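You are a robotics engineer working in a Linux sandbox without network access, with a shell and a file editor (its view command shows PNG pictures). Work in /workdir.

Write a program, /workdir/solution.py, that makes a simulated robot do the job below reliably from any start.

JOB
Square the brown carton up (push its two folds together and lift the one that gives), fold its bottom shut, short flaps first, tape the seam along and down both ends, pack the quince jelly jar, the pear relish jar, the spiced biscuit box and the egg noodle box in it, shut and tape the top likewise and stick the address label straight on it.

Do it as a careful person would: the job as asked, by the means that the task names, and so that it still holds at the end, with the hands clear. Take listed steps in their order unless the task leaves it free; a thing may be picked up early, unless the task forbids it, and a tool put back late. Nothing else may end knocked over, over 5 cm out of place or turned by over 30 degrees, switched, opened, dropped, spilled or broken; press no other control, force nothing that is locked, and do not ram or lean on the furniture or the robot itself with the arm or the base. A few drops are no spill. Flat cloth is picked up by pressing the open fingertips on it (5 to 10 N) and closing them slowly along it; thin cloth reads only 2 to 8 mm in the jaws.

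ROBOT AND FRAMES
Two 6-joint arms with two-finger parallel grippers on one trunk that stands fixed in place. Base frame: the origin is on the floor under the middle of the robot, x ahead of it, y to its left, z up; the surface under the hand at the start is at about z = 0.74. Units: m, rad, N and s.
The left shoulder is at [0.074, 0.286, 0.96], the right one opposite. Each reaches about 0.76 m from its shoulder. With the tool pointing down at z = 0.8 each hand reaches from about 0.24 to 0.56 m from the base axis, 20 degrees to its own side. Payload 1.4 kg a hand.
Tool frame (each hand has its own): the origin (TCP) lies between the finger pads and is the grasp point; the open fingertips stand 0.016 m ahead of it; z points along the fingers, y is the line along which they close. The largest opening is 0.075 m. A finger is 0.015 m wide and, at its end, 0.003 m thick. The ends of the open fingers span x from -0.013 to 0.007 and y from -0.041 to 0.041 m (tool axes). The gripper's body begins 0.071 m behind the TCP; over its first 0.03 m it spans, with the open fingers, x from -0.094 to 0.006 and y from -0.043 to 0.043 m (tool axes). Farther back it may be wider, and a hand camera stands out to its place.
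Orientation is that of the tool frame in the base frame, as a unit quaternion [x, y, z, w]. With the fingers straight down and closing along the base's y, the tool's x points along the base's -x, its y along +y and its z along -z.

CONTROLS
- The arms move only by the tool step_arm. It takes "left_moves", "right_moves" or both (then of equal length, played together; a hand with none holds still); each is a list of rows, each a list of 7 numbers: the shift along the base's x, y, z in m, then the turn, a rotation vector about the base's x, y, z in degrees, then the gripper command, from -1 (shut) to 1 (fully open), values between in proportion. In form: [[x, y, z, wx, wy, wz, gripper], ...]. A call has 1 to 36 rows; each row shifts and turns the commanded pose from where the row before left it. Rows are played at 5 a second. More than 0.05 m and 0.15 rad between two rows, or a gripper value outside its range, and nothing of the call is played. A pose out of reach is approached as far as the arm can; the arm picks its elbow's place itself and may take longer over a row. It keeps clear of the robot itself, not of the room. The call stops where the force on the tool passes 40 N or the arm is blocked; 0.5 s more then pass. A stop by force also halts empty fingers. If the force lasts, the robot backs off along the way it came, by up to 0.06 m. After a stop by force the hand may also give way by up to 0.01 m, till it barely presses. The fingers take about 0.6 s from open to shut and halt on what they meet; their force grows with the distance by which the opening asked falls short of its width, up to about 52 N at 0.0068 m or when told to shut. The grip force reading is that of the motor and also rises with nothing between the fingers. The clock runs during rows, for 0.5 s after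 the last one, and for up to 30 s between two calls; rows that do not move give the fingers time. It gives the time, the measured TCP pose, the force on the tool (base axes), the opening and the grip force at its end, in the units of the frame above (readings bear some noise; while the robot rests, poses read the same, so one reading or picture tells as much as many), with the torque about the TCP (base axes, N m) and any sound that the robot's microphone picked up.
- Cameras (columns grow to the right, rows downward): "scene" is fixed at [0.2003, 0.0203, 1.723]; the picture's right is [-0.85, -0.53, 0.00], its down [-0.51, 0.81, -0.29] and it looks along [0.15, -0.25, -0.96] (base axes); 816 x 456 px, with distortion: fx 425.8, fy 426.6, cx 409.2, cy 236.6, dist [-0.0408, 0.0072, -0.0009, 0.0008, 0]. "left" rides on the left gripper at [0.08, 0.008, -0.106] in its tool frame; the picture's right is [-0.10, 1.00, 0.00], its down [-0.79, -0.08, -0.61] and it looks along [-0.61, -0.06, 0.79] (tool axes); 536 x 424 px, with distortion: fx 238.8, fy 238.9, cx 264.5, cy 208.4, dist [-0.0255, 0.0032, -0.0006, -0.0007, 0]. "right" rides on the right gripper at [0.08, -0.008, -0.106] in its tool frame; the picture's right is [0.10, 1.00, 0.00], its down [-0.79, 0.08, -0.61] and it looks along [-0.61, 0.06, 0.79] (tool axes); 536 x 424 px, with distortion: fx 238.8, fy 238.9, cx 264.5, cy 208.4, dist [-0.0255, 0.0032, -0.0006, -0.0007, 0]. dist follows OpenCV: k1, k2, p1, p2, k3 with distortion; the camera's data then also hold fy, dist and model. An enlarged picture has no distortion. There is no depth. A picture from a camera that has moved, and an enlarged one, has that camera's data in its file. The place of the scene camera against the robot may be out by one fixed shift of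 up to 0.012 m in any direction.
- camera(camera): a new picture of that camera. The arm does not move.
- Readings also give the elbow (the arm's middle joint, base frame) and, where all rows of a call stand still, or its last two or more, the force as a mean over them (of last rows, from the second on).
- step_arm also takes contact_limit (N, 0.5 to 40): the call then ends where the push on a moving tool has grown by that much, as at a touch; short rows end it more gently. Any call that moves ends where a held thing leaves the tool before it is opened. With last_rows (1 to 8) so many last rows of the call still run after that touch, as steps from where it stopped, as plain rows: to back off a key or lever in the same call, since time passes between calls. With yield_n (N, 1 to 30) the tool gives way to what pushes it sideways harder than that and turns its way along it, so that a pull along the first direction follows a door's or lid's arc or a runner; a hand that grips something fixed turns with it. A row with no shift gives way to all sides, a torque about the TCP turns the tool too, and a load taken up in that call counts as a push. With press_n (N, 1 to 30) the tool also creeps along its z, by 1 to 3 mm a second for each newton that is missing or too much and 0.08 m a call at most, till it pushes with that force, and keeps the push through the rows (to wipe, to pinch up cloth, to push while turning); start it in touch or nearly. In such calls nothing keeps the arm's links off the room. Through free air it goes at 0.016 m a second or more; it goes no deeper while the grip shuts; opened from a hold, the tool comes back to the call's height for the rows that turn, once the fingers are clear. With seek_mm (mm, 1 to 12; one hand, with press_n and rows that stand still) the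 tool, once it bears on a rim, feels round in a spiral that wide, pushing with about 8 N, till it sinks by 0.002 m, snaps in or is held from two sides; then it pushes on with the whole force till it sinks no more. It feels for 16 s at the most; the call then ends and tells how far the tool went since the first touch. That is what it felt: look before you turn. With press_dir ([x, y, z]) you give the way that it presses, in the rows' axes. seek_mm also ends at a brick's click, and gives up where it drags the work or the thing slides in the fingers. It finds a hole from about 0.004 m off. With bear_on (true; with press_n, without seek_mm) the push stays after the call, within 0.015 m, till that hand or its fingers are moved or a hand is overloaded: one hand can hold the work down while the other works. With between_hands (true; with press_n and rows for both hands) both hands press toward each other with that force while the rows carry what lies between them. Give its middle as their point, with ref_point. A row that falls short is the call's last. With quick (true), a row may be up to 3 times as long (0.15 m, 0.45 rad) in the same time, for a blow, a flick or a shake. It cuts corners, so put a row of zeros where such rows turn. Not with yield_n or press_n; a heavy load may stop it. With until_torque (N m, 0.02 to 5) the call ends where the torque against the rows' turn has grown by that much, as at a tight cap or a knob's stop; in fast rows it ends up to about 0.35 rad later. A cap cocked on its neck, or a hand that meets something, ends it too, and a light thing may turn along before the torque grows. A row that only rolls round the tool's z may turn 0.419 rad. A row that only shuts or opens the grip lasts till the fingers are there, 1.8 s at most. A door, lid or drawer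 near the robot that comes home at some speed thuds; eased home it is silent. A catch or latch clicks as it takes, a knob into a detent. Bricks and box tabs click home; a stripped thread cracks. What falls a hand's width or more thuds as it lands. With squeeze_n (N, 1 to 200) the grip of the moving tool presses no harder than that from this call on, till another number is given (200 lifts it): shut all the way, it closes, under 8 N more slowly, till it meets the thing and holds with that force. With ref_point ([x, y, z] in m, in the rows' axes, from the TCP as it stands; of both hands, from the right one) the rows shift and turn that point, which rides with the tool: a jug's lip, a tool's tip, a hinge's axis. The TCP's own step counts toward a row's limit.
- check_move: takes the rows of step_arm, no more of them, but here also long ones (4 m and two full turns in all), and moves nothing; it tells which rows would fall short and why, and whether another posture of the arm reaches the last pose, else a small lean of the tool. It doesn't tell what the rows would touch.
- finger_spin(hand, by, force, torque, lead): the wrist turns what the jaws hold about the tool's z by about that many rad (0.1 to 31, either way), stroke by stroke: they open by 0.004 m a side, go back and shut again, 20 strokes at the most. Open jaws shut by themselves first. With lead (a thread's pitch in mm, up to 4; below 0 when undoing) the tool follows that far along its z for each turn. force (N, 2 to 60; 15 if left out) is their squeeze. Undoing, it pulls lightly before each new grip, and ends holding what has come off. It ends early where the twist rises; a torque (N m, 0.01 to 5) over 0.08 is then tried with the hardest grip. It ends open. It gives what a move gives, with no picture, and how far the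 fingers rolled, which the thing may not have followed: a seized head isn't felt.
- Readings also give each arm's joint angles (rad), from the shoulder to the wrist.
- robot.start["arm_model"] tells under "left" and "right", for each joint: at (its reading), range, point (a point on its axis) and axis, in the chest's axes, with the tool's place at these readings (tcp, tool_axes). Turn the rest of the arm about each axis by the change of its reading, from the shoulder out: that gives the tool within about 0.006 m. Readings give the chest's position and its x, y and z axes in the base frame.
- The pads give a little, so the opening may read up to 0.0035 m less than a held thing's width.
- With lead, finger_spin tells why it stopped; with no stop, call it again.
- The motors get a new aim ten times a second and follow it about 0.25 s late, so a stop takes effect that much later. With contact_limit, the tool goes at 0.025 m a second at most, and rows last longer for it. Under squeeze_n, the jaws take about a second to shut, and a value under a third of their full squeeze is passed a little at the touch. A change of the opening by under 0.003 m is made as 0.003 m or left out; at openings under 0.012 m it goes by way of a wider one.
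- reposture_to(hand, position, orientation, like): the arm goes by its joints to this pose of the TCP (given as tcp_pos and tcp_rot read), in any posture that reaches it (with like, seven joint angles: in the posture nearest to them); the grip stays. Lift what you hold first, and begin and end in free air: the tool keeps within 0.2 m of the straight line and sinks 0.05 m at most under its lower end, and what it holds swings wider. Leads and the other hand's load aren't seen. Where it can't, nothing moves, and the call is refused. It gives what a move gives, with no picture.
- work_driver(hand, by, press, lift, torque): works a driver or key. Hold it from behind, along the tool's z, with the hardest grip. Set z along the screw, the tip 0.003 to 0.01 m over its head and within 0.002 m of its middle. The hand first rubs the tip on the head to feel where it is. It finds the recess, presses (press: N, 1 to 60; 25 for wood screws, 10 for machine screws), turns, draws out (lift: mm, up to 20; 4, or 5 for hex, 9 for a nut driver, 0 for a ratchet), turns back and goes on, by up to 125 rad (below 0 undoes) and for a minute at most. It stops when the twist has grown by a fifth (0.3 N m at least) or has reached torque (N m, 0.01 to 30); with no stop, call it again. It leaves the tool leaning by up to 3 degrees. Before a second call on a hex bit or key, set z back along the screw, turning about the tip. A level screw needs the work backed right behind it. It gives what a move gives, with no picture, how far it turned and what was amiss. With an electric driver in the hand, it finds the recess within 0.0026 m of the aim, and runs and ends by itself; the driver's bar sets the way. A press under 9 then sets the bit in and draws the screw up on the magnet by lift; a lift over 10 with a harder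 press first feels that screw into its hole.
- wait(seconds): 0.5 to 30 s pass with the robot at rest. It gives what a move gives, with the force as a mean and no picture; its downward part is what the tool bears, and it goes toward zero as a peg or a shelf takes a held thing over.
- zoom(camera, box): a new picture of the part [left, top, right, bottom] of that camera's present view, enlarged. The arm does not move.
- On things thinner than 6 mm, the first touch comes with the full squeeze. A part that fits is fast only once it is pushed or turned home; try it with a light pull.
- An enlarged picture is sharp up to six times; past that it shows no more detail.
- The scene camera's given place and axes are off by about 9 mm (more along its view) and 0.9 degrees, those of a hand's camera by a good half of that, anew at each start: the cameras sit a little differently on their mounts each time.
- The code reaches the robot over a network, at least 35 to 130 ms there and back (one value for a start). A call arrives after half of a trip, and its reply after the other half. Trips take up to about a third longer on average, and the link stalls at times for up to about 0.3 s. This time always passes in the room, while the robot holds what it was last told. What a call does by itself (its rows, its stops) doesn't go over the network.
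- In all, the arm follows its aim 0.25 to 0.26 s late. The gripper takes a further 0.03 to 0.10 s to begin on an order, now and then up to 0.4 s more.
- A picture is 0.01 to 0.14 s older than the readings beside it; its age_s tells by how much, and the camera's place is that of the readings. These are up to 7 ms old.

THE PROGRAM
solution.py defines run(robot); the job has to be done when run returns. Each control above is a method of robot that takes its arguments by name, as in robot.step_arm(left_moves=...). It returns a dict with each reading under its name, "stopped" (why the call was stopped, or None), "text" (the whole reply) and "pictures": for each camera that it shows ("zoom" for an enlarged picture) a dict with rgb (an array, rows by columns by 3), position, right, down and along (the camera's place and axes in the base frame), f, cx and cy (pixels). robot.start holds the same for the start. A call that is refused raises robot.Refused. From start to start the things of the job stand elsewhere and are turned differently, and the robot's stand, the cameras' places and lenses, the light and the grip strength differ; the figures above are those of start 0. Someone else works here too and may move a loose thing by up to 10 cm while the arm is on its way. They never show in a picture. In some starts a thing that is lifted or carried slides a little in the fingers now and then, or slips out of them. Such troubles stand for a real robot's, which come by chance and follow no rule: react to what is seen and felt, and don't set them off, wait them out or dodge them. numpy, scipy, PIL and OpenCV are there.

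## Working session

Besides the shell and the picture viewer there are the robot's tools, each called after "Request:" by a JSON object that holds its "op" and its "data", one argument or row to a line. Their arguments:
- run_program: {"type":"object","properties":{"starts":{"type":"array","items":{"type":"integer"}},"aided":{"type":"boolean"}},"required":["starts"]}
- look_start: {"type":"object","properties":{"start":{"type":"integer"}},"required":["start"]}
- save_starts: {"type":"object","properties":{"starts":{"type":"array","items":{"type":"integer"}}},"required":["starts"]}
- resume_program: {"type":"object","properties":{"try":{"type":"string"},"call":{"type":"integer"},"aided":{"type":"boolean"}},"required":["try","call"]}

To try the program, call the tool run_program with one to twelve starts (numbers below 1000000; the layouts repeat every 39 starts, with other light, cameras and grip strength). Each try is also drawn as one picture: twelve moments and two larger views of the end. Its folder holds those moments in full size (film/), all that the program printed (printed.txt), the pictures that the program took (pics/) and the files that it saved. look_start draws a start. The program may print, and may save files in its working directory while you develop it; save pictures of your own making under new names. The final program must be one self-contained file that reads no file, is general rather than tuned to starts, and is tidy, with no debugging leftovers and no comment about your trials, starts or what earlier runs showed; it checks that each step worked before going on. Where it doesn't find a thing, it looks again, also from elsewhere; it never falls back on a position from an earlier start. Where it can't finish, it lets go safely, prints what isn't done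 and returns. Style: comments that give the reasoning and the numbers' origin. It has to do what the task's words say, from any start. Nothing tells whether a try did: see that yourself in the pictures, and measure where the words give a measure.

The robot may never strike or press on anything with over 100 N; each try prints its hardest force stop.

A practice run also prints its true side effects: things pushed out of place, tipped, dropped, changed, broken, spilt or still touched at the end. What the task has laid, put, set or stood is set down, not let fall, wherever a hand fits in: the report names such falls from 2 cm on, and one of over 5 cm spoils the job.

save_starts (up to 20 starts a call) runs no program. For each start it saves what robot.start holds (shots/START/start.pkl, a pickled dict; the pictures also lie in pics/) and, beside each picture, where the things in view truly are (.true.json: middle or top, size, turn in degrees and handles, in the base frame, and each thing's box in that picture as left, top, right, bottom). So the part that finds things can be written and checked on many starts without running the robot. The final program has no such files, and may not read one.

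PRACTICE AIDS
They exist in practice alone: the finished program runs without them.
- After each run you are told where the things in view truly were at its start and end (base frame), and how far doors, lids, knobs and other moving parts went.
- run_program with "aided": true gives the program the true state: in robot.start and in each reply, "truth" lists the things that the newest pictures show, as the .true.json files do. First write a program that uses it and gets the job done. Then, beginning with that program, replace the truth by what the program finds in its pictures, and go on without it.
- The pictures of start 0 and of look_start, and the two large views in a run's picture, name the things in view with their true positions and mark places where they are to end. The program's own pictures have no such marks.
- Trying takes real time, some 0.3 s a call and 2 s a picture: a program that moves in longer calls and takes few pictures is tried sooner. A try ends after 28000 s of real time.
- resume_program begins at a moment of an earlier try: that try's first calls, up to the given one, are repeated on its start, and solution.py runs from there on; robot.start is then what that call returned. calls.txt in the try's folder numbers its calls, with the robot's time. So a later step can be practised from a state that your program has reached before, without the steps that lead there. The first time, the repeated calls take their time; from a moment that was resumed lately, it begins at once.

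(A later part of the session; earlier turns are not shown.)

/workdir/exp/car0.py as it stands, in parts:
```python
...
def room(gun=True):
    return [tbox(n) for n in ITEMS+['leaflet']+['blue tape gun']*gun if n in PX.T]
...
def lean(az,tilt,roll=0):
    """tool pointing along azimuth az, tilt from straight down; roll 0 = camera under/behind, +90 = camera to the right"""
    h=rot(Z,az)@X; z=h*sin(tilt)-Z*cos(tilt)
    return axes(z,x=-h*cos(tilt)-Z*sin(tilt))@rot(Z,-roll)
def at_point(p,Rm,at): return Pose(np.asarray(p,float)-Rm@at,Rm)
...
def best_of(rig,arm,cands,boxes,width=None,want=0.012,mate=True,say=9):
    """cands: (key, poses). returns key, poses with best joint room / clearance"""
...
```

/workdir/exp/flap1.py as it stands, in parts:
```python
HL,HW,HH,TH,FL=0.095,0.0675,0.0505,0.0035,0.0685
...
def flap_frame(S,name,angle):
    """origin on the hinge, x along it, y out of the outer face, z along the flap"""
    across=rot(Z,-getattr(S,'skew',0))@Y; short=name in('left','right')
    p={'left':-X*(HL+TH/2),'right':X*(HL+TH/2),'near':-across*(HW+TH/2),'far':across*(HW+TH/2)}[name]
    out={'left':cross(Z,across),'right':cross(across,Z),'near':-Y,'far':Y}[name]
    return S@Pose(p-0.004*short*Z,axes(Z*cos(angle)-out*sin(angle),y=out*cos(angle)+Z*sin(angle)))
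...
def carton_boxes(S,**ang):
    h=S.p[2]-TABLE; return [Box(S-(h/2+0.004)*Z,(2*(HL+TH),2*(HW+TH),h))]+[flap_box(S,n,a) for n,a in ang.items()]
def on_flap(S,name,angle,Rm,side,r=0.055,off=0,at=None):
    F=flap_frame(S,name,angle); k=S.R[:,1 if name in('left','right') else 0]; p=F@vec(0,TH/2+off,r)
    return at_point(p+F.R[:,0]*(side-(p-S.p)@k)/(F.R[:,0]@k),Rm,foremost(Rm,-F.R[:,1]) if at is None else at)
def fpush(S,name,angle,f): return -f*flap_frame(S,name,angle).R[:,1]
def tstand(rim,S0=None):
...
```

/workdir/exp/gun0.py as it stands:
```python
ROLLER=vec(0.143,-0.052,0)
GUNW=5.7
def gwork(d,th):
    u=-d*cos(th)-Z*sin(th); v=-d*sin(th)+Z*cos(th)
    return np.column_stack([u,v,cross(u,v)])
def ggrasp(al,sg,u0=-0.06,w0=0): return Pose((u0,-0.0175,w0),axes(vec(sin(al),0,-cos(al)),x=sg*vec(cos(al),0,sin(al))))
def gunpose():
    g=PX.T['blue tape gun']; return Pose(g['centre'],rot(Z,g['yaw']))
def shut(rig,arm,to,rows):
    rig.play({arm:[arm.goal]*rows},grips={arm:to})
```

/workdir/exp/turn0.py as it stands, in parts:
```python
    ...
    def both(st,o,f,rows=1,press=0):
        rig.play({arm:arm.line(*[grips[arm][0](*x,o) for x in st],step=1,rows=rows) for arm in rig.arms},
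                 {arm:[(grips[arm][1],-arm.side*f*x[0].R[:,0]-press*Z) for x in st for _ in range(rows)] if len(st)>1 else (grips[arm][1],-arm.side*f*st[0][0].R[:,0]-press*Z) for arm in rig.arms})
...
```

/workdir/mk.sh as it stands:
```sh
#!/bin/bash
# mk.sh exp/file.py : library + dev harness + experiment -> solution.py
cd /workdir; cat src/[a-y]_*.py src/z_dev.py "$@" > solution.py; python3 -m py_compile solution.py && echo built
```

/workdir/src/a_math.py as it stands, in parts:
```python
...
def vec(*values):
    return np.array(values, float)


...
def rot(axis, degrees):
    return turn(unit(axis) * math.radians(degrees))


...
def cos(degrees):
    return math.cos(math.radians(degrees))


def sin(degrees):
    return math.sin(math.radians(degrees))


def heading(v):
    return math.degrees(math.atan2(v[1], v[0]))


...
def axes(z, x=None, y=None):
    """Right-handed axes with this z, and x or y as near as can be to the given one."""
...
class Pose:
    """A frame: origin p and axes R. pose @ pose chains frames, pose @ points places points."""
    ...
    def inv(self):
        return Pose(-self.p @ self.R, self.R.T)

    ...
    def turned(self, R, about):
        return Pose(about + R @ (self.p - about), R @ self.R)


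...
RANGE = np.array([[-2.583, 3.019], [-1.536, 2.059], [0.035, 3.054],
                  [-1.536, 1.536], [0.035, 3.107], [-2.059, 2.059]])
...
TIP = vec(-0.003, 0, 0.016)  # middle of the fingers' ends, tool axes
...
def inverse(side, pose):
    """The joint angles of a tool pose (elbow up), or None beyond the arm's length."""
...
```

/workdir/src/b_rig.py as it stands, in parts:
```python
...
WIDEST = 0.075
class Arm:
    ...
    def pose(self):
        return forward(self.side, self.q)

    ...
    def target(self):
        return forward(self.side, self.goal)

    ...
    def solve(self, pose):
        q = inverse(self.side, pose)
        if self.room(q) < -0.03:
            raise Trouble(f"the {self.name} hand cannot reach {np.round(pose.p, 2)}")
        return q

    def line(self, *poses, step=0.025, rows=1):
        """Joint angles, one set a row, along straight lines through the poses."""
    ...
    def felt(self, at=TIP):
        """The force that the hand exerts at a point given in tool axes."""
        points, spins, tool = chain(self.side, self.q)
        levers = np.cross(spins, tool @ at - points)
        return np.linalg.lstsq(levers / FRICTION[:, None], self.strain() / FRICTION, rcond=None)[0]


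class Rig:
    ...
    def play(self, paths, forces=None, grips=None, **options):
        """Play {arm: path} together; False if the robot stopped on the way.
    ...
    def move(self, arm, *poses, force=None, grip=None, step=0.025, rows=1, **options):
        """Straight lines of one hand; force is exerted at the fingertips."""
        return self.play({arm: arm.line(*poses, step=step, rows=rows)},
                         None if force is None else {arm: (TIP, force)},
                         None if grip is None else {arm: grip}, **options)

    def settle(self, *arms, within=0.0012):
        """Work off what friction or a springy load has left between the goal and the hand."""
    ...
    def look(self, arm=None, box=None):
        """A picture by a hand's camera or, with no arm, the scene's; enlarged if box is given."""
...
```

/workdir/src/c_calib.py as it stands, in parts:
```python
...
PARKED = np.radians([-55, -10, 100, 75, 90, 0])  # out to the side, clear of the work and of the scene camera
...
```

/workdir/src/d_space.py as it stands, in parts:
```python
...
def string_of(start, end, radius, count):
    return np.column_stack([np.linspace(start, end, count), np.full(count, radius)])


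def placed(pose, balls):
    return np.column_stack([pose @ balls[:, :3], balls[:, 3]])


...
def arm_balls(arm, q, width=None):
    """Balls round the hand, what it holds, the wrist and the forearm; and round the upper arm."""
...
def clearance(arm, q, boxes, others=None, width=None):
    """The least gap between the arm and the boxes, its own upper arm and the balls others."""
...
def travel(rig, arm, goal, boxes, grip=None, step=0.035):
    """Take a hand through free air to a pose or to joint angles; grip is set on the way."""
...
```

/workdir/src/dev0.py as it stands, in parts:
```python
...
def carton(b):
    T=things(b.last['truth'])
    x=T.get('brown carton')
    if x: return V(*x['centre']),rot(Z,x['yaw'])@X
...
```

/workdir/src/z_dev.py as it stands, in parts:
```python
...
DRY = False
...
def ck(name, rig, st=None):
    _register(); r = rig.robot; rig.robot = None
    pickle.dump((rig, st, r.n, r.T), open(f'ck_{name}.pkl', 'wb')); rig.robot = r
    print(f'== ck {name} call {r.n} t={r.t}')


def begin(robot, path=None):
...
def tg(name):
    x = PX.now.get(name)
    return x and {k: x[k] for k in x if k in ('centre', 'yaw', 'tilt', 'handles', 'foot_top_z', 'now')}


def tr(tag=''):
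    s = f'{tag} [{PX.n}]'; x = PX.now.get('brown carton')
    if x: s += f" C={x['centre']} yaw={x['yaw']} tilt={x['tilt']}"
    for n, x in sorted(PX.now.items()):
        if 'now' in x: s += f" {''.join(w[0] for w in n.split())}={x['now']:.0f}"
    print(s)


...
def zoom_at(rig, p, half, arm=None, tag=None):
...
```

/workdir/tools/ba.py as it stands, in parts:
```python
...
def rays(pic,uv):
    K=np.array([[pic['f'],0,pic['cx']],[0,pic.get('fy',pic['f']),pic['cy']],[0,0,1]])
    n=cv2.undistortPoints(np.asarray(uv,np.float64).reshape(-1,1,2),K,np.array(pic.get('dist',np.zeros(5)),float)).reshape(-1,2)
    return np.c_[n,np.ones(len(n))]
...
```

```bash
cd /workdir
cat >> exp/flap1.py <<'E'
def pinch_shut(rig,arm,**k):
    rig.move(arm,arm.target,grip=0.008,rows=4); rig.move(arm,arm.target,grip=0,rows=3,squeeze_n=25,**k)
def st(rig,tag,*arms):
    rig.look(); tr(tag+''.join(' %s F=%s err=%s'%(a.name[0],a.felt().round(1),(1000*(a.pose.p-a.target.p)).round()) for a in arms))
def swing(rig,arm,S,name,gr,a0,a1,press=4,step=7):
    A=np.linspace(a0,a1,2+int(abs(a1-a0)/step))[1:]
    return rig.move(arm,*[flap_frame(S,name,a)@gr for a in A],force=-press*Z)
def short_pinch(S,name,t=15):
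    F=flap_frame(S,name,0); ac=S.R@rot(Z,-getattr(S,'skew',0))@Y
    return F.inv()@Pose(F@((FL-0.012)*Z)-0.035*ac,axes(-Z*cos(t)+ac*sin(t),x=-ac))
def prefold(rig,S,name,gr):
    R=rig.right; swing(rig,R,S,name,gr,0,56); st(rig,'prefolded',R); swing(rig,R,S,name,gr,56,26,2,10)
    rig.move(R,R.target,grip=0.025,rows=3); rig.move(R,R.target@Pose(-0.04*Z),step=0.015); st(rig,'released',R)
def press_shorts(rig,S,boxes):
    L,R=rig.arms; e=S.R[:,0]; car=carton_boxes(S,left=25,right=25,near=0,far=0); longs=car[3:]
    Rr=S.R@axes(vec(0,sin(24),-cos(24)),x=-Y); outer=vec(-0.001,np.sign(Rr[:,1]@e)*0.038,0.016)
    def PR(a,off=0): return on_flap(S,'right',a,Rr,0.02,0.057,off,outer)
    def PL(k,a,off=0): return on_flap(S,'left',a,lean(heading(e)+k[0],k[1],k[2]),k[3],k[4],off)
    Rb=np.vstack(arm_balls(R,R.solve(PR(90)),WIDEST)); best=[]
    for k in [(az,t,ro,sd,r) for az in(-10,0,10,20) for t in(40,50,60) for ro in (-30,0,30) for sd in(-0.03,-0.015,0) for r in (0.045,)]:
        qs=[inverse(-1,PL(k,a)) for a in(20,55,92)]; r=min(L.room(q) for q in qs)
        if r>0.1: best.append((min(clearance(L,q,boxes+longs,Rb,0) for q in qs),k))
    c,k=max(best); print('L',k,c,'R-longs',[round(clearance(R,R.solve(PR(a)),longs,width=WIDEST),3) for a in (20,50,90)])
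    travel(rig,R,PR(25,0.015),boxes+car,grip=WIDEST); travel(rig,L,PL(k,25,0.015),boxes+car,grip=0); rig.settle(L,R)
    s=np.linspace(0,1,15)[1:]; al=np.interp(s,(0,0.45,0.8,1),(22,58,92,92)); ar=np.interp(s,(0,0.45,0.8,1),(22,58,72,92)); f=lambda a: 2.3*np.clip((a-25)/30,0,1)
    rig.play({L:L.line(PL(k,22),rows=3),R:R.line(PR(22),rows=3)})
    for part in (slice(0,6),slice(6,11),slice(11,14)):
        rig.play({L:[L.solve(PL(k,a)) for a in al[part]],R:[R.solve(PR(a)) for a in ar[part]]},{L:[(TIP,fpush(S,'left',a,f(a))) for a in al[part]],R:[(outer,fpush(S,'right',a,f(a))) for a in ar[part]]}); st(rig,'push',L,R)
    rig.play({R:[R.goal]*3,L:L.line(L.target+0.02*Z-0.01*e,rows=3)},{R:(TIP,-4.2*Z)}); rig.move(L,L.target+0.03*Z-0.06*e); rig.settle(R); st(rig,'R holds',R)
def fold_long(rig,S,name,boxes,top=75):
    L,R=rig.arms; e=S.R[:,0]; F=flap_frame(S,name,0); cands=[]
    for gam in (50,60,70,80):
        for x in (-0.082,-0.075):
            z=e*sin(gam)-Z*cos(gam); gr=F.inv()@Pose(F@(0.05*Z)+x*e,axes(z,x=-Z))
            cands.append(((gam,x,gr),[flap_frame(S,name,a)@gr for a in (0,40,top)]+[F@gr@Pose(-0.05*Z)]))
    (_,_,gr),_=best_of(rig,L,cands,boxes+carton_boxes(S),0.004,say=2)
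    travel(rig,L,F@gr@Pose(-0.045*Z),boxes+carton_boxes(S,**{name:0}),grip=0.03); rig.settle(L); rig.move(L,F@gr,step=0.015); rig.settle(L); pinch_shut(rig,L); st(rig,'pinched',L)
    swing(rig,L,S,name,gr,0,35,3); st(rig,'35',L); swing(rig,L,S,name,gr,35,top,3); st(rig,'top',L); return gr
def release_long(rig,S,name,gr,top=75):
    L=rig.left; swing(rig,L,S,name,gr,top,45,1,10); rig.move(L,L.target,grip=0.025,rows=3); rig.move(L,L.target@Pose(-0.05*Z),step=0.015); st(rig,'released',L)
def hold_longs(rig,S,boxes,x=-0.03,tilt=55):
    L=rig.left; e=S.R[:,0]; Rm=lean(heading(e),tilt); at=vec(0.006,0,0.016)
    def P(h): return at_point(S.p+x*e+h*Z,Rm,at)
    travel(rig,L,P(0.075),boxes+carton_boxes(S,near=45,far=45),grip=0.062); rig.settle(L)
    rig.move(L,P(0.04),step=0.012); rig.move(L,P(0.002),grip=0.024,force=-8*Z,step=0.006); st(rig,'L holds',L)
E
cat > exp/e21.py <<'E'
def run(robot):
    rig,(S,g)=begin(robot,'031_start28/ck_sq.pkl'); L,R=rig.arms; e,w=S.R[:,0],S.R[:,1]
    rig.move(L,L.target+0.03*Z-0.1*e); travel(rig,L,PARKED,room()+carton_boxes(S,left=0,right=0,near=0,far=0))
    prefold(rig,S,'right',flap_frame(S,'right',0).inv()@R.target); S=tstand(0.17,S)
    gr=short_pinch(S,'left'); T=flap_frame(S,'left',0)@gr
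    print([round(clearance(R,R.solve(flap_frame(S,'left',a)@gr),carton_boxes(S,right=25,near=0,far=0)[1:],None,0),3) for a in (0,30,45,56)])
    travel(rig,R,T@Pose(-0.04*Z),room()+carton_boxes(S,left=0,right=25,near=0,far=0),grip=0.035); rig.settle(R); rig.move(R,T,step=0.015); rig.settle(R); pinch_shut(rig,R)
    prefold(rig,S,'left',gr); S=tstand(0.17,S); ck('pre',rig,S)
    press_shorts(rig,S,room()); S=tstand(0.17,S); ck('shorts',rig,S)
    if not DRY and min(PX.now[n+' bottom flap']['now'] for n in('left','right') if n+' bottom flap' in PX.now)<75: return
    gr=fold_long(rig,S,'near',room()); rig.move(R,R.target@Pose(-0.09*Z),step=0.02); travel(rig,R,PARKED,room()+carton_boxes(S,near=70,far=0))
    release_long(rig,S,'near',gr); S=tstand(0.17,S); ck('near',rig,S)
    gr=fold_long(rig,S,'far',room()); release_long(rig,S,'far',gr); S=tstand(0.17,S); ck('far',rig,S); zoom_at(rig,S.p,0.15,tag='longs')
    hold_longs(rig,S,room()); S=tstand(0.17,S); ck('closed',rig,S); zoom_at(rig,S.p,0.15,tag='closed')
E
./mk.sh exp/car0.py exp/flap1.py exp/e21.py && time python3 tools/dry.py -v | grep -v '\] *[a-z]*=\|^[A-Za-z ]*\[[0-9]*\]' | sed 's/np.float64//g' | tail -20
```

```text
built
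[(0.022), (0.017), (0.004), (-0.002)]
== ck pre call 196 t=38.0
L (-10, 60, -30, -0.015, 0.045) 0.0017124270685079154 R-longs [(0.035), (0.03), (0.015)]
== ck shorts call 214 t=62.2
best (60, -0.082) room 0.36 clear 0.007
== ck near call 235 t=92.1
best (60, -0.082) room 0.45 clear 0.008
== ck far call 254 t=116.4
== ck closed call 262 t=128.6
dry run ok, robot time 129
real	0m2.352s
user	0m1.916s
sys	0m0.244s
```

```bash
cd /workdir && sed -i "s/gr=short_pinch(S,'left')/gr=short_pinch(S,'left',8)/" exp/e21.py && ./mk.sh exp/car0.py exp/flap1.py exp/e21.py && python3 tools/dry.py -v | grep -v '\] *[a-z]*=\|^[A-Za-z ]*\[[0-9]*\]' | sed 's/np.float64//g' | tail -9
```

```text
built
== ck pre call 196 t=38.0
L (-10, 60, -30, -0.015, 0.045) 0.0017124270685079154 R-longs [(0.035), (0.03), (0.015)]
== ck shorts call 214 t=62.4
best (60, -0.082) room 0.36 clear 0.007
== ck near call 235 t=92.3
best (60, -0.082) room 0.45 clear 0.008
== ck far call 254 t=116.6
== ck closed call 262 t=128.8
dry run ok, robot time 129
```

Request:
{"op": "resume_program", "data": {
  "try": "runs/031_start28",
  "call": 172,
  "aided": true
}}

```text
start 28: the program ran to its end; ended at 480 s after 86 calls; force stops 0; side effects: parcel front bottom is still touched; picture: runs/033_start28/film.png
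truly, at the start (base frame, m): quince jelly jar middle [0.365, 0.137, 0.782], turned -95.0 degrees; brown carton inside top [0.434, -0.153, 0.811], turned -115.0 degrees; pear relish jar middle [0.358, 0.042, 0.782], turned -95.0 degrees; spiced biscuit box middle [0.45, 0.135, 0.776], turned -95.0 degrees; egg noodle box middle [0.442, 0.025, 0.781], turned -95.0 degrees; address label middle [0.566, 0.073, 0.823], turned -95.0 degrees; brown carton back bottom flap middle [0.342, -0.259, 0.75], turned to 0.0 degrees (shut 90.0, open 0.0); brown carton back wall middle [0.419, -0.294, 0.75], turned to 178.0 degrees (shut 90.0, open 0.0); brown carton front bottom flap middle [0.398, -0.136, 0.742], turned to 0.0 degrees (shut 90.0, open 0.0); brown carton left bottom flap middle [0.413, -0.113, 0.748], turned to 0.0 degrees (shut 90.0, open 0.0); brown carton left wall middle [0.486, -0.146, 0.748], turned to 2.0 degrees (shut 90.0, open 0.0); brown carton back top flap middle [0.496, -0.33, 0.75], turned to 0.0 degrees (shut 90.0, open 0.0); brown carton front top flap middle [0.552, -0.207, 0.742], turned to 0.0 degrees (shut 90.0, open 0.0); brown carton left top flap middle [0.56, -0.18, 0.748], turned to 0.0 degrees (shut 90.0, open 0.0); blue tape gun middle [0.475, -0.551, 0.777], turned -11.0 degrees; parts board middle [0.491, 0.079, 0.744], turned -95.0 degrees
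truly, at the end (base frame, m): brown carton middle [0.393, -0.222, 0.859], turned -51.0 degrees; quince jelly jar middle [0.366, 0.141, 0.782], turned -95.0 degrees; brown carton inside top [0.447, -0.178, 0.904], turned -51.0 degrees; pear relish jar middle [0.358, 0.045, 0.782], turned -95.0 degrees; spiced biscuit box middle [0.451, 0.137, 0.776], turned -95.0 degrees; egg noodle box middle [0.442, 0.028, 0.781], turned -95.0 degrees; address label middle [0.566, 0.076, 0.823], turned -95.0 degrees; brown carton front bottom flap middle [0.41, -0.208, 0.936], turned to 39.4 degrees (shut 90.0, open 0.0); brown carton left bottom flap middle [0.407, -0.13, 0.909], turned to 85.2 degrees (shut 90.0, open 0.0); brown carton back bottom flap middle [0.489, -0.143, 0.941], turned to 24.7 degrees (shut 90.0, open 0.0); brown carton right bottom flap middle [0.486, -0.227, 0.908], turned to 85.5 degrees (shut 90.0, open 0.0); brown carton left wall middle [0.386, -0.103, 0.859], turned to 90.0 degrees (shut 90.0, open 0.0); brown carton back wall middle [0.501, -0.134, 0.859], turned to 90.0 degrees (shut 90.0, open 0.0); brown carton right wall middle [0.508, -0.253, 0.859], turned to 90.0 degrees (shut 90.0, open 0.0); brown carton front top flap middle [0.393, -0.222, 0.774], turned to 0.6 degrees (shut 90.0, open 0.0); brown carton left top flap middle [0.386, -0.103, 0.778], turned to 0.0 degrees (shut 90.0, open 0.0)
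truly, parts that move: brown carton back bottom flap turns from 90 (shut) to 0 (open) degrees: 0 at the start, 0 to 49.7 on the way, 24.7 at the end; brown carton back wall turns from 90 (shut) to 0 (open) degrees: 178 at the start, 87.3 to 178 on the way, 90 at the end; brown carton front bottom flap turns from 90 (shut) to 0 (open) degrees: 0 at the start, -0.8 to 72.9 on the way, 39.4 at the end; brown carton left bottom flap turns from 90 (shut) to 0 (open) degrees: 0 at the start, -0.1 to 90.7 on the way, 85.2 at the end; brown carton left wall turns from 90 (shut) to 0 (open) degrees: 2 at the start, 2 to 92.7 on the way, 90 at the end; brown carton back top flap turns from 90 (shut) to 0 (open) degrees: 0 at the start, -0.3 to 2.3 on the way, 0.2 at the end; brown carton front top flap turns from 90 (shut) to 0 (open) degrees: 0 at the start, -0.1 to 2.2 on the way, 0.6 at the end; brown carton left top flap turns from 90 (shut) to 0 (open) degrees: 0 at the start, 0 to 0 on the way, 0 at the end
.] r F=[-1.   2.7 -2. ] err=[ 3. -9.  0.] [203] C=[0.3449, -0.2397, 0.859] yaw=-69.25 tilt=90 bbf=1 btf=2 bw=88 fbf=-0 ftf=0 lbf=72 ltf=0 lw=92 rbf=69 rtf=0 rw=92
push l F=[ 0.4 -0.9 -2.8] err=[0. 0. 1.] r F=[ 0.2  3.1 -5.2] err=[  6. -14.   8.] [205] C=[0.3459, -0.2397, 0.859] yaw=-69.25 tilt=90 bbf=1 btf=2 bw=87 fbf=-0 ftf=-0 lbf=85 ltf=0 lw=93 rbf=82 rtf=0 rw=93
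R holds r F=[-0.6 -0.2 -3.2] err=[ 0.  0. -0.] [211] C=[0.3402, -0.2256, 0.859] yaw=-68.25 tilt=90 bbf=1 btf=1 bw=88 fbf=-0 ftf=0 lbf=90 ltf=0 lw=92 rbf=94 rtf=0 rw=92
rim [ 0.4033 -0.1965  0.91  ] yaw -67.8 skew -2.5
== ck shorts call 211 t=405.8
best (70, -0.082) room 0.53 clear 0.007
pinched l F=[-0.5  0.7  0.5] err=[ 1. -0. -1.] [222] C=[0.3402, -0.2256, 0.859] yaw=-68.25 tilt=90 bbf=1 btf=1 bw=88 fbf=-1 ftf=0 lbf=90 lw=92 rbf=94 rtf=0 rw=92
35 l F=[ 0.1  0.6 -2.7] err=[-2. -1.  1.] [224] C=[0.3383, -0.2245, 0.859] yaw=-68.25 tilt=90 bbf=1 btf=1 bw=88 fbf=33 ftf=0 lbf=90 ltf=0 lw=92 rbf=94 rtf=0 rw=92
top l F=[-0.3  0.1 -3. ] err=[ 2. -0.  0.] [226] C=[0.3383, -0.2235, 0.859] yaw=-69.25 tilt=90 bbf=1 btf=0 bw=87 fbf=73 ftf=2 lbf=88 ltf=0 lw=93 rbf=93 rtf=0 rw=93
released l F=[-0.4  2.2  0.1] err=[-1. -2. -2.] [232] C=[0.3343, -0.2245, 0.859] yaw=-70.25 tilt=90 bbf=1 btf=0 bw=88 fbf=38 ftf=1 lbf=82 ltf=0 lw=92 rbf=88 rw=92
rim [ 0.3983 -0.1983  0.91  ] yaw -70.1 skew -2.3
== ck near call 232 t=437.9
best (60, -0.082) room 0.46 clear 0.008
pinched l F=[-0.3  0.   0.2] err=[ 1.  3. -5.] [242] C=[0.3352, -0.2265, 0.859] yaw=-69.25 tilt=90 bbf=0 btf=0 bw=88 fbf=37 ftf=1 lbf=82 ltf=0 lw=92 rbf=88 rw=92
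35 l F=[ 1.1  0.3 -3.1] err=[-2. -5.  4.] [244] C=[0.3302, -0.2264, 0.861] yaw=-70.25 tilt=88 bbf=31 btf=0 bw=90 fbf=30 lbf=84 ltf=0 lw=90 rbf=84 rw=90
top l F=[ 3.5  0.  -6.2] err=[ -8. -19.  40.] [246] C=[0.3529, -0.2439, 0.861] yaw=-71.25 tilt=67 bbf=50 btf=0 bw=90 fbf=32 lbf=86 ltf=0 lw=90 rbf=87 rw=90
released l F=[ 1.  -1.  -0.9] err=[-0. -1. -1.] [250] C=[0.3619, -0.2421, 0.859] yaw=-50.25 tilt=90 bbf=25 btf=0 bw=90 fbf=32 lbf=84 ltf=0 lw=90 rbf=84 rw=90
rim [ 0.4149 -0.1978  0.91  ] yaw -49.9 skew 0.2
== ck far call 250 t=468.0
   [256] STOP stopped in row 7 (left hand): the arm was blocked (hand on something outside); the commanded pose is now the measured one
L holds l F=[ 0.2 -0.3 -0.2] err=[0. 0. 0.] [257] C=[0.3831, -0.2345, 0.859] yaw=-52.25 tilt=90 bbf=25 bw=90 fbf=39 ftf=1 lbf=85 ltf=0 lw=90 rbf=86 rw=90
rim [ 0.438  -0.1917  0.91  ] yaw -52.3 skew -0.2
== ck closed call 257 t=480.2
```

```bash
cd /workdir && head -14 runs/033_start28/printed.txt | cut -c1-250; grep -n " 24[3-7] \|^24[3-7] " runs/033_start28/calls.txt; ls runs/033_start28/pics | grep png | tail -12 | tr '\n' ' '; ls runs/033_start28/*.jpg; python3 - <<'E'
import cv2,glob,numpy as np
fs=sorted(glob.glob('/workdir/runs/033_start28/pics/*_scene.png'))
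print(len(fs))
ims=[cv2.resize(cv2.imread(f)[110:350,400:680],None,fx=1.4,fy=1.4,interpolation=cv2.INTER_CUBIC) for f in [fs[i] for i in (4,6,7,10,11,13,14,15)]]
cv2.imwrite('/tmp/m.png',np.vstack([np.hstack(ims[:4]),np.hstack(ims[4:])]))
E
```

```text
prefolded r F=[-0.3 -0.2 -3.7] err=[-1.  1. -2.] [176] C=[0.3364, -0.2165, 0.859] yaw=-73.25 tilt=90 bbf=1 btf=1 bw=90 fbf=-0 ftf=1 lbf=0 lw=90 rbf=55 rtf=0 rw=90
released r F=[-0.8  1.   2.3] err=[-2. -3. -2.] [180] C=[0.3365, -0.2155, 0.859] yaw=-73.25 tilt=90 bbf=1 bw=90 fbf=-0 ftf=1 lbf=0 lw=90 rbf=26 rtf=0 rw=90
rim [ 0.4029 -0.1965  0.91  ] yaw -73.7 skew 0.3
[np.float64(0.024), np.float64(0.022), np.float64(0.013), np.float64(0.004)]
prefolded r F=[-0.4  0.7 -4.1] err=[-1. -2. -1.] [189] C=[0.3393, -0.2226, 0.859] yaw=-72.25 tilt=90 bbf=1 btf=1 bw=91 fbf=-0 ftf=1 lbf=54 ltf=0 lw=89 rbf=26 rw=89
released r F=[-0.  -0.7  1.5] err=[-3. -1. -3.] [193] C=[0.3394, -0.2206, 0.859] yaw=-72.25 tilt=90 bbf=1 btf=1 bw=92 fbf=-0 ftf=1 lbf=25 ltf=0 lw=88 rbf=26 rw=88
rim [ 0.4063 -0.2016  0.91  ] yaw -71.9 skew 2.2
== ck pre call 193 t=378.5
L (-10, 60, -30, -0.015, 0.045) 0.002915320226070635 R-longs [np.float64(0.035), np.float64(0.03), np.float64(0.015)]
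push l F=[ 1.  -2.3 -2.1] err=[-5.  3. -4.] r F=[-1.6  2.5 -0.3] err=[ 1. -6. -2.] [201] C=[0.343, -0.2366, 0.859] yaw=-69.25 tilt=90 bbf=1 btf=1 bw=89 fbf=-0 ftf=1 lbf=47 ltf=0 lw=91 rbf=57 rtf=0 rw=91
push l F=[ 1.9 -4.  -4.8] err=[-2.  2.  8.] r F=[-1.   2.7 -2. ] err=[ 3. -9.  0.] [203] C=[0.3449, -0.2397, 0.859] yaw=-69.25 tilt=90 bbf=1 btf=2 bw=88 fbf=-0 ftf=0 lbf=72 ltf=0 lw=92 rbf=69 rtf=0 rw=92
push l F=[ 0.4 -0.9 -2.8] err=[0. 0. 1.] r F=[ 0.2  3.1 -5.2] err=[  6. -14.   8.] [205] C=[0.3459, -0.2397, 0.859] yaw=-69.25 tilt=90 bbf=1 btf=2 bw=87 fbf=-0 ftf=-0 lbf=85 ltf=0 lw=93 rbf=82 rtf=0 rw=93
R holds r F=[-0.6 -0.2 -3.2] err=[ 0.  0. -0.] [211] C=[0.3402, -0.2256, 0.859] yaw=-68.25 tilt=90 bbf=1 btf=1 bw=88 fbf=-0 ftf=0 lbf=90 ltf=0 lw=92 rbf=94 rtf=0 rw=92
rim [ 0.4033 -0.1965  0.91  ] yaw -67.8 skew -2.5
243:243 459.9 s step_arm
244:244 460.0 s camera
245:245 463.0 s step_arm
246:246 463.1 s camera
247:247 465.3 s step_arm
254_scene.png 265_scene.png 267_scene.png 269_scene.png 275_scene.png 285_scene.png 287_scene.png 289_scene.png 293_scene.png 294_zoom.png 300_scene.png 301_zoom.png runs/033_start28/k251_longs.jpg
runs/033_start28/k258_closed.jpg
18
```

View /tmp/m.png

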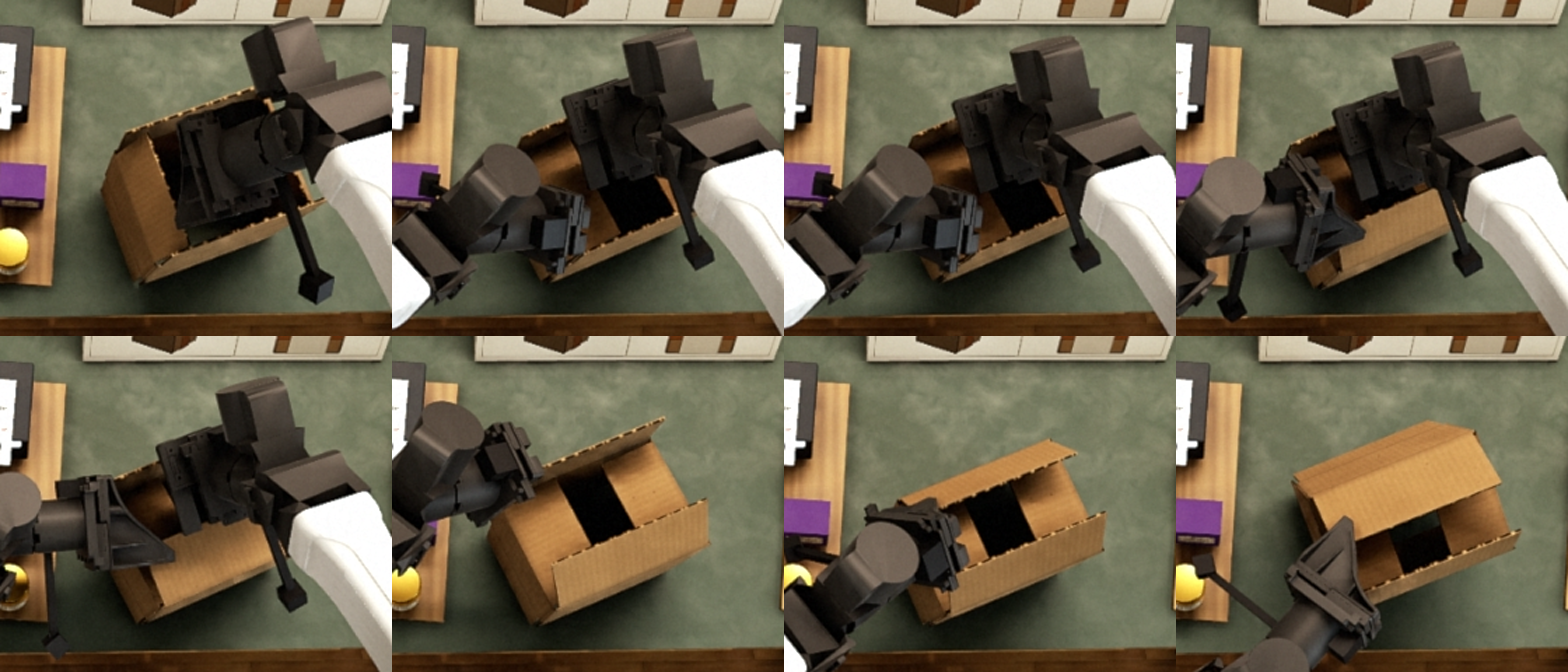

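```bash
cd /workdir
cat > /tmp/tp.py <<'E'
exec(open('/workdir/tools/lib.py').read()); exec(open('/workdir/exp/gun0.py').read())
for rim in (0.9135,0.848):
  print('rim',rim,' per x: feasible top-theta range at [right wall | top | left wall]')
  for yaw in (-60,-70,-80,-90,-100):
    for y in (-0.15,-0.25):
      s=''
      for x in (0.38,0.42,0.46,0.5):
        e=rot(Z,yaw)@X; gr=ggrasp(0,1,-0.06); out=[]
        for px,h in ((0.1085,-0.045),(0,0.01),(-0.1085,-0.045)):
            ok=[th for th in range(-40,151,5) if (lambda q: q is not None and np.minimum(q-RANGE[:,0],RANGE[:,1]-q).min()>0.06)(inverse(1,Pose(vec(x,y,rim+h)+px*e,gwork(-e,th))@Pose(-ROLLER)@gr))]
            out.append('%4d..%3d'%(min(ok),max(ok)) if ok else '    none ')
        s+=' %.2f['%x+'|'.join(out)+']'
      print(yaw,y,s)
E
python3 /tmp/tp.py
```

```text
rim 0.9135  per x: feasible top-theta range at [right wall | top | left wall]
-60 -0.15  0.38[  20..150|   5..150|   0..145] 0.42[  20..150|   0..150|   0..145] 0.46[  20..150|   0..150|   0..150] 0.50[  15..150|   0..150|  -5..150]
-60 -0.25  0.38[  40..150|  15..150|  20..145] 0.42[  30..150|  10..150|  20..150] 0.46[  20..150|  10..150|  20..150] 0.50[  20..150|   5..150|  15..150]
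-70 -0.15  0.38[  20..150|  -5..150| -20..140] 0.42[  20..150|  -5..150| -20..145] 0.46[  15..150| -10..150| -20..150] 0.50[  10..150| -15..150| -20..150]
-70 -0.25  0.38[  40..150|   5..150|  10..145] 0.42[  20..150|   5..150|  10..145] 0.46[  20..150|   5..150|   5..150] 0.50[  20..150|   0..150|   5..150]
-80 -0.15  0.38[  20..150| -15..150| -20..130] 0.42[  15..150| -15..150| -20..140] 0.46[  10..150| -20..150| -20..145] 0.50[   5..150| -20..150| -20..150]
-80 -0.25  0.38[  30..150|   5..150|   0..140] 0.42[  20..150|   0..150|  -5..145] 0.46[  20..150|   0..150| -10..145] 0.50[  15..150|  -5..150| -20..150]
-90 -0.15  0.38[  10..145| -20..145| -20..130] 0.42[  10..145| -20..150| -20..140] 0.46[   0..150| -20..150| -20..145] 0.50[  -5..150| -20..150| -20..145]
-90 -0.25  0.38[  20..150|  -5..150| -20..125] 0.42[  20..150|  -5..150| -20..140] 0.46[  15..150| -15..150| -20..145] 0.50[  10..150| -20..150| -20..145]
-100 -0.15  0.38[   5..125| -20..135| -20..130] 0.42[   0..140| -20..145| -20..140] 0.46[ -10..145| -20..150|   5..145] 0.50[ -20..145| -20..150|  20..145]
-100 -0.25  0.38[  20..145| -15..150| -20..125] 0.42[  15..150| -20..150| -20..135] 0.46[  10..150| -20..150| -20..140] 0.50[   0..150| -20..150| -20..145]
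rim 0.848  per x: feasible top-theta range at [right wall | top | left wall]
-60 -0.15  0.38[  45..150|  20..150|  20..125] 0.42[  40..150|  20..150|  20..125] 0.46[  40..150|  15..150|  20..130] 0.50[  35..150|  15..150|  15..140]
-60 -0.25  0.38[  55..150|  45..150|  40..125] 0.42[  45..150|  30..150|  40..130] 0.46[  40..150|  25..150|  40..135] 0.50[  35..150|  25..150|  35..150]
-70 -0.15  0.38[  40..140|  15..145| -10..120] 0.42[  40..150|  10..150| -10..125] 0.46[  35..150|   5..150| -20..130] 0.50[  30..150|   0..150| -20..135]
-70 -0.25  0.38[  60..150|  25..150|  35..125] 0.42[  45..150|  25..150|  35..125] 0.46[  40..150|  20..150|  30..130] 0.50[  35..150|  20..150|  25..140]
-80 -0.15  0.38[  40..130|   0..140| -20..115] 0.42[  35..135|  -5..140| -20..125] 0.46[  30..145| -10..145| -20..125] 0.50[  25..150| -20..150| -20..130]
-80 -0.25  0.38[  65..150|  20..145|  20..100] 0.42[  40..150|  20..150|  15..125] 0.46[  40..150|  15..150|   5..125] 0.50[  35..150|  10..150|  -5..130]
-90 -0.15  0.38[  35..125| -15..125| -20..120] 0.42[  30..125| -20..140| -20..125] 0.46[  25..130| -20..140| -20..125] 0.50[  10..135| -20..145| -10..130]
-90 -0.25  0.38[  65..130|  15..140| -10..105] 0.42[  40..140|  10..140| -20..125] 0.46[  35..145|   5..145| -20..125] 0.50[  30..150|  -5..150| -20..130]
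-100 -0.15  0.38[  25.. 85| -20..120| -15..120] 0.42[  20..100| -20..125|   0..125] 0.46[   5..125| -20..140|  10..125] 0.50[ -10..125| -20..140|  20..130]
-100 -0.25  0.38[  40..125|   0..125| -20..105] 0.42[  35..125|  -5..140| -20..120] 0.46[  30..130| -15..140| -20..125] 0.50[  25..135| -20..145| -20..125]
```

```bash
cd /workdir && cat >> exp/gun0.py <<'E'
def tgun(arm,tag=''):
    g=PX.now.get('blue tape gun')
    if g: print(tag,'gun centre in tool',arm.pose.inv()@np.array(g['centre']),g['yaw'],g['tilt'])
def gun_grab(rig,G,gr,boxes):
    R=rig.right; T=G@gr
    travel(rig,R,T+0.06*Z,boxes,grip=0.05); rig.settle(R); rig.move(R,T,step=0.015); rig.settle(R); shut(rig,R,0.02,6); shut(rig,R,0,2)
    R.carried=[(gr.inv()@vec(0.005,0,0),-5.4*Z)]
def gun_fetch(rig,boxes):
    R=rig.right; rig.play({R:[R.goal]},squeeze_n=200); rig.look(); G=gunpose(); gr=ggrasp(0,-1,-0.085,-0.002)
    gun_grab(rig,G,gr,boxes); rig.move(R,G@gr+0.03*Z,step=0.01)
    G2=G.turned(rot(Z,35-heading(G.R[:,0])),G@vec(0.03,0.01,0))-0.04*X+0.015*Y; T=G2@gr
    rig.move(R,T+0.03*Z); rig.move(R,T,step=0.008); R.carried=[]; shut(rig,R,0,2); shut(rig,R,0.05,6); rig.move(R,T+0.06*Z); rig.look()
    print('gun at',tg('blue tape gun'),G2.p); G2=G2 if DRY else gunpose(); gr=ggrasp(0,1,-0.06,-0.002)
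    gun_grab(rig,G2,gr,boxes); rig.move(R,G2@gr+0.07*Z,step=0.015); rig.settle(R); rig.look(); tgun(R,'lift'); print(gr.inv().p)
    R.held=placed(gr.inv(),np.vstack([string_of((-0.14,-0.0175,0),(-0.03,-0.0175,0),0.024,5),[[0.03,0.01,0,0.06]],string_of((0.09,-0.03,0),(0.135,-0.04,0),0.034,2)]))
    return gr
E
cat > exp/e22.py <<'E'
def run(robot):
    rig,S=begin(robot,'033_start28/ck_shorts.pkl'); L,R=rig.arms
    gr=fold_long(rig,S,'near',room()); rig.move(R,R.target+0.05*Z,step=0.02)
    S2=Pose((0.43,-0.18,S.p[2]),rot(Z,-88)); rig.move(L,flap_frame(S2,'near',75)@gr,step=0.012); rig.settle(L); st(rig,'moved',L); S=tstand(0.17,S2); e=S.R[:,0]
    Rr=S.R@axes(vec(0,sin(24),-cos(24)),x=-Y)
    def PN(a,off=0): return on_flap(S,'near',a,Rr,0.05,0.045,off)
    rig.move(R,PN(73)+0.03*Z,grip=0); rig.settle(R); rig.move(R,PN(73),step=0.01,force=-2*Z)
    rig.move(L,L.target,grip=0.012,rows=3); rig.move(L,L.target@Pose(-0.05*Z),step=0.012); rig.move(R,PN(90),force=-8*Z,rows=4); st(rig,'R presses',R); S=tstand(0.17,S)
    gr=fold_long(rig,S,'far',room()); release_long(rig,S,'far',gr); S=tstand(0.17,S); ck('far',rig,S)
    hold_longs(rig,S,room(),x=-0.04); rig.move(R,R.target@Pose(-0.09*Z),step=0.02); travel(rig,R,PARKED,room()+carton_boxes(S)); st(rig,'R off',L); S=tstand(0.17,S); ck('closed',rig,S); zoom_at(rig,S.p,0.15,tag='closed')
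    gr=gun_fetch(rig,room(False)+carton_boxes(S)); e=S.R[:,0]
    travel(rig,R,Pose(S@vec(0.1085+0.03,0,-0.04),gwork(-e,125))@Pose(-ROLLER)@gr,room(False)+carton_boxes(S)); rig.settle(R); rig.look(); tgun(R,'ready'); ck('ready',rig,(S,gr))
    zoom_at(rig,S@vec(0.1,0,0),0.12,tag='ready')
E
./mk.sh exp/car0.py exp/flap1.py exp/gun0.py exp/e22.py && python3 tools/dry.py -v | grep -v '\] *[a-z]*=\|^[A-Za-z ]*\[[0-9]*\]' | sed 's/np.float64//g' | tail -19
```

```text
built
best (70, -0.082) room 0.53 clear 0.007
best (70, -0.082) room 0.43 clear 0.004
== ck far call 260 t=58.4
== ck closed call 270 t=75.0
gun at {'centre': [0.4405, -0.5791, 0.777], 'yaw': -13.5, 'tilt': 0, 'foot_top_z': [0.748, 0.806], 'handles': [[0.3455, -0.575, 0.777]]} [ 0.4132 -0.5868  0.777 ]
lift gun centre in tool [ 0.0857 -0.0088  0.0689] -13.5 0
[ 0.06   -0.0175 -0.002 ]
ready gun centre in tool [ 0.1526 -0.2316 -0.0145] -13.5 0
== ck ready call 309 t=123.4
dry run ok, robot time 123
```

Request:
{"op": "resume_program", "data": {
  "try": "runs/033_start28",
  "call": 211,
  "aided": true
}}

```text
start 28: the program ran to its end; ended at 544 s after 92 calls; force stops 0; side effects: parcel gun is still touched; parcel back bottom is still touched; parcel front bottom is still touched; picture: runs/034_start28/film.png
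truly, at the start (base frame, m): quince jelly jar middle [0.365, 0.137, 0.782], turned -95.0 degrees; brown carton inside top [0.434, -0.153, 0.811], turned -115.0 degrees; pear relish jar middle [0.358, 0.042, 0.782], turned -95.0 degrees; spiced biscuit box middle [0.45, 0.135, 0.776], turned -95.0 degrees; egg noodle box middle [0.442, 0.025, 0.781], turned -95.0 degrees; address label middle [0.566, 0.073, 0.823], turned -95.0 degrees; brown carton back bottom flap middle [0.342, -0.259, 0.75], turned to 0.0 degrees (shut 90.0, open 0.0); brown carton back wall middle [0.419, -0.294, 0.75], turned to 178.0 degrees (shut 90.0, open 0.0); brown carton front bottom flap middle [0.398, -0.136, 0.742], turned to 0.0 degrees (shut 90.0, open 0.0); brown carton left bottom flap middle [0.413, -0.113, 0.748], turned to 0.0 degrees (shut 90.0, open 0.0); brown carton left wall middle [0.486, -0.146, 0.748], turned to 2.0 degrees (shut 90.0, open 0.0); brown carton back top flap middle [0.496, -0.33, 0.75], turned to 0.0 degrees (shut 90.0, open 0.0); brown carton front top flap middle [0.552, -0.207, 0.742], turned to 0.0 degrees (shut 90.0, open 0.0); brown carton left top flap middle [0.56, -0.18, 0.748], turned to 0.0 degrees (shut 90.0, open 0.0); blue tape gun middle [0.475, -0.551, 0.777], turned -11.0 degrees; parts board middle [0.491, 0.079, 0.744], turned -95.0 degrees
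truly, at the end (base frame, m): brown carton middle [0.364, -0.149, 0.859], turned -90.0 degrees; quince jelly jar middle [0.366, 0.141, 0.782], turned -95.0 degrees; brown carton inside top [0.433, -0.149, 0.904], turned -90.0 degrees; pear relish jar middle [0.358, 0.045, 0.782], turned -95.0 degrees; spiced biscuit box middle [0.451, 0.137, 0.776], turned -95.0 degrees; egg noodle box middle [0.442, 0.028, 0.781], turned -95.0 degrees; address label middle [0.566, 0.076, 0.823], turned -95.0 degrees; brown carton left bottom flap middle [0.435, -0.084, 0.906], turned to 89.7 degrees (shut 90.0, open 0.0); brown carton back bottom flap middle [0.468, -0.143, 0.91], turned to 89.7 degrees (shut 90.0, open 0.0); brown carton front bottom flap middle [0.398, -0.149, 0.91], turned to 90.0 degrees (shut 90.0, open 0.0); brown carton left wall middle [0.434, -0.049, 0.859], turned to 92.6 degrees (shut 90.0, open 0.0); blue tape gun middle [0.435, -0.41, 0.958], turned 79.0 degrees; brown carton back wall middle [0.503, -0.144, 0.859], turned to 87.4 degrees (shut 90.0, open 0.0); brown carton right bottom flap middle [0.431, -0.209, 0.906], turned to 89.7 degrees (shut 90.0, open 0.0); brown carton left top flap middle [0.434, -0.049, 0.778], turned to 0.0 degrees (shut 90.0, open 0.0); brown carton right wall middle [0.433, -0.243, 0.859], turned to 92.6 degrees (shut 90.0, open 0.0)
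truly, parts that move: brown carton back bottom flap turns from 90 (shut) to 0 (open) degrees: 0 at the start, -0.1 to 89.7 on the way, 89.7 at the end; brown carton back wall turns from 90 (shut) to 0 (open) degrees: 178 at the start, 87.3 to 178 on the way, 87.4 at the end; brown carton front bottom flap turns from 90 (shut) to 0 (open) degrees: 0 at the start, -0.8 to 90.3 on the way, 90 at the end; brown carton left bottom flap turns from 90 (shut) to 0 (open) degrees: 0 at the start, -0.1 to 90.7 on the way, 89.7 at the end; brown carton left wall turns from 90 (shut) to 0 (open) degrees: 2 at the start, 2 to 92.7 on the way, 92.6 at the end; brown carton back top flap turns from 90 (shut) to 0 (open) degrees: 0 at the start, -0.3 to 3.6 on the way, -0.3 at the end; brown carton front top flap turns from 90 (shut) to 0 (open) degrees: 0 at the start, -0.3 to 2.5 on the way, 0.5 at the end; brown carton left top flap turns from 90 (shut) to 0 (open) degrees: 0 at the start, 0 to 0 on the way, 0 at the end
best (70, -0.082) room 0.53 clear 0.007
pinched l F=[0.1 0.  0. ] err=[ 1. -2.  3.] [218] C=[0.3392, -0.2256, 0.859] yaw=-67.25 tilt=90 bbf=1 btf=0 bw=87 fbf=-1 ftf=1 lbf=90 lw=93 rbf=94 rtf=0 rw=93
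35 l F=[-0.4  1.6 -2.4] err=[-1. -2.  4.] [220] C=[0.3383, -0.2245, 0.859] yaw=-68.25 tilt=90 bbf=1 btf=0 bw=88 fbf=32 ftf=1 lbf=90 ltf=0 lw=92 rbf=95 rtf=0 rw=92
top l F=[ 0.1 -0.6 -2.7] err=[ 1. -0.  1.] [222] C=[0.3333, -0.2214, 0.859] yaw=-71.25 tilt=90 bbf=-0 btf=0 bw=87 fbf=72 ftf=2 lbf=88 ltf=0 lw=93 rbf=93 rtf=0 rw=93
moved l F=[ 0.4 -1.2  1.7] err=[ 0.  2. -2.] [228] C=[0.3534, -0.1739, 0.859] yaw=-91.25 tilt=90 bbf=-0 bw=87 fbf=74 ftf=1 lbf=88 ltf=0 lw=93 rbf=89 rw=93
rim [ 0.4224 -0.1724  0.91  ] yaw -91.8 skew -3.1
R presses r F=[-0.7 -0.3 -6.2] err=[-1. -0. -2.] [237] C=[0.3587, -0.161, 0.859] yaw=-91.25 tilt=90 bbf=-0 bw=87 fbf=90 lbf=90 ltf=0 lw=93 rbf=90 rtf=0 rw=93
rim [ 0.4283 -0.159   0.91  ] yaw -91.2 skew -2.9
best (50, -0.082) room 0.39 clear 0.008
pinched l F=[-0.2  0.5 -0.1] err=[ 0. -0. -0.] [249] C=[0.3587, -0.161, 0.859] yaw=-91.25 tilt=90 bbf=1 bw=87 fbf=90 ftf=0 lbf=90 lw=93 rbf=90 rtf=0 rw=93
35 l F=[ 1.4 -0.6 -4. ] err=[-2. -2.  1.] [251] C=[0.3587, -0.161, 0.859] yaw=-91.25 tilt=90 bbf=34 bw=87 fbf=90 ftf=0 lbf=90 ltf=0 lw=93 rbf=90 rtf=0 rw=93
top l F=[ 0.5  0.3 -2.4] err=[-4. -3. -2.] [253] C=[0.3597, -0.161, 0.859] yaw=-91.25 tilt=90 bbf=74 bw=87 fbf=90 ftf=0 lbf=90 ltf=0 lw=93 rbf=90 rtf=0 rw=93
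released l F=[-1.1  1.1  0.8] err=[ 1. -2.  0.] [257] C=[0.3597, -0.161, 0.859] yaw=-91.25 tilt=90 bbf=36 btf=2 bw=87 fbf=90 ftf=-0 lbf=90 ltf=0 lw=93 rbf=90 rtf=0 rw=93
rim [ 0.4293 -0.1595  0.91  ] yaw -91.2 skew -2.5
== ck far call 257 t=474.9
L holds l F=[-0.7  0.2 -7.1] err=[ 4.  1. -2.] [262] C=[0.3587, -0.161, 0.859] yaw=-91.25 tilt=90 bbf=90 bw=87 fbf=90 lbf=90 ltf=0 lw=93 rbf=90 rtf=0 rw=93
R off l F=[-0.3  0.1 -7.5] err=[ 2.  0. -2.] [265] C=[0.3557, -0.1609, 0.859] yaw=-91.25 tilt=90 bbf=90 btf=-0 bw=87 fbf=90 lbf=90 ltf=0 lw=93 rbf=90 rw=93
rim [ 0.4252 -0.1599  0.91  ] yaw -91.8 skew -2.6
== ck closed call 265 t=491.2
gun at {'centre': [0.4285, -0.5796, 0.777], 'yaw': 34.75, 'tilt': 0, 'foot_top_z': [0.748, 0.806], 'handles': [[0.3621, -0.6472, 0.777]]} [ 0.4305 -0.5722  0.777 ]
lift gun centre in tool [ 0.0586 -0.0146 -0.0061] 34.75 1
[ 0.06   -0.0175 -0.002 ]
ready gun centre in tool [ 0.0562 -0.0158  0.0031] 77.75 96
== ck ready call 302 t=543.7
```

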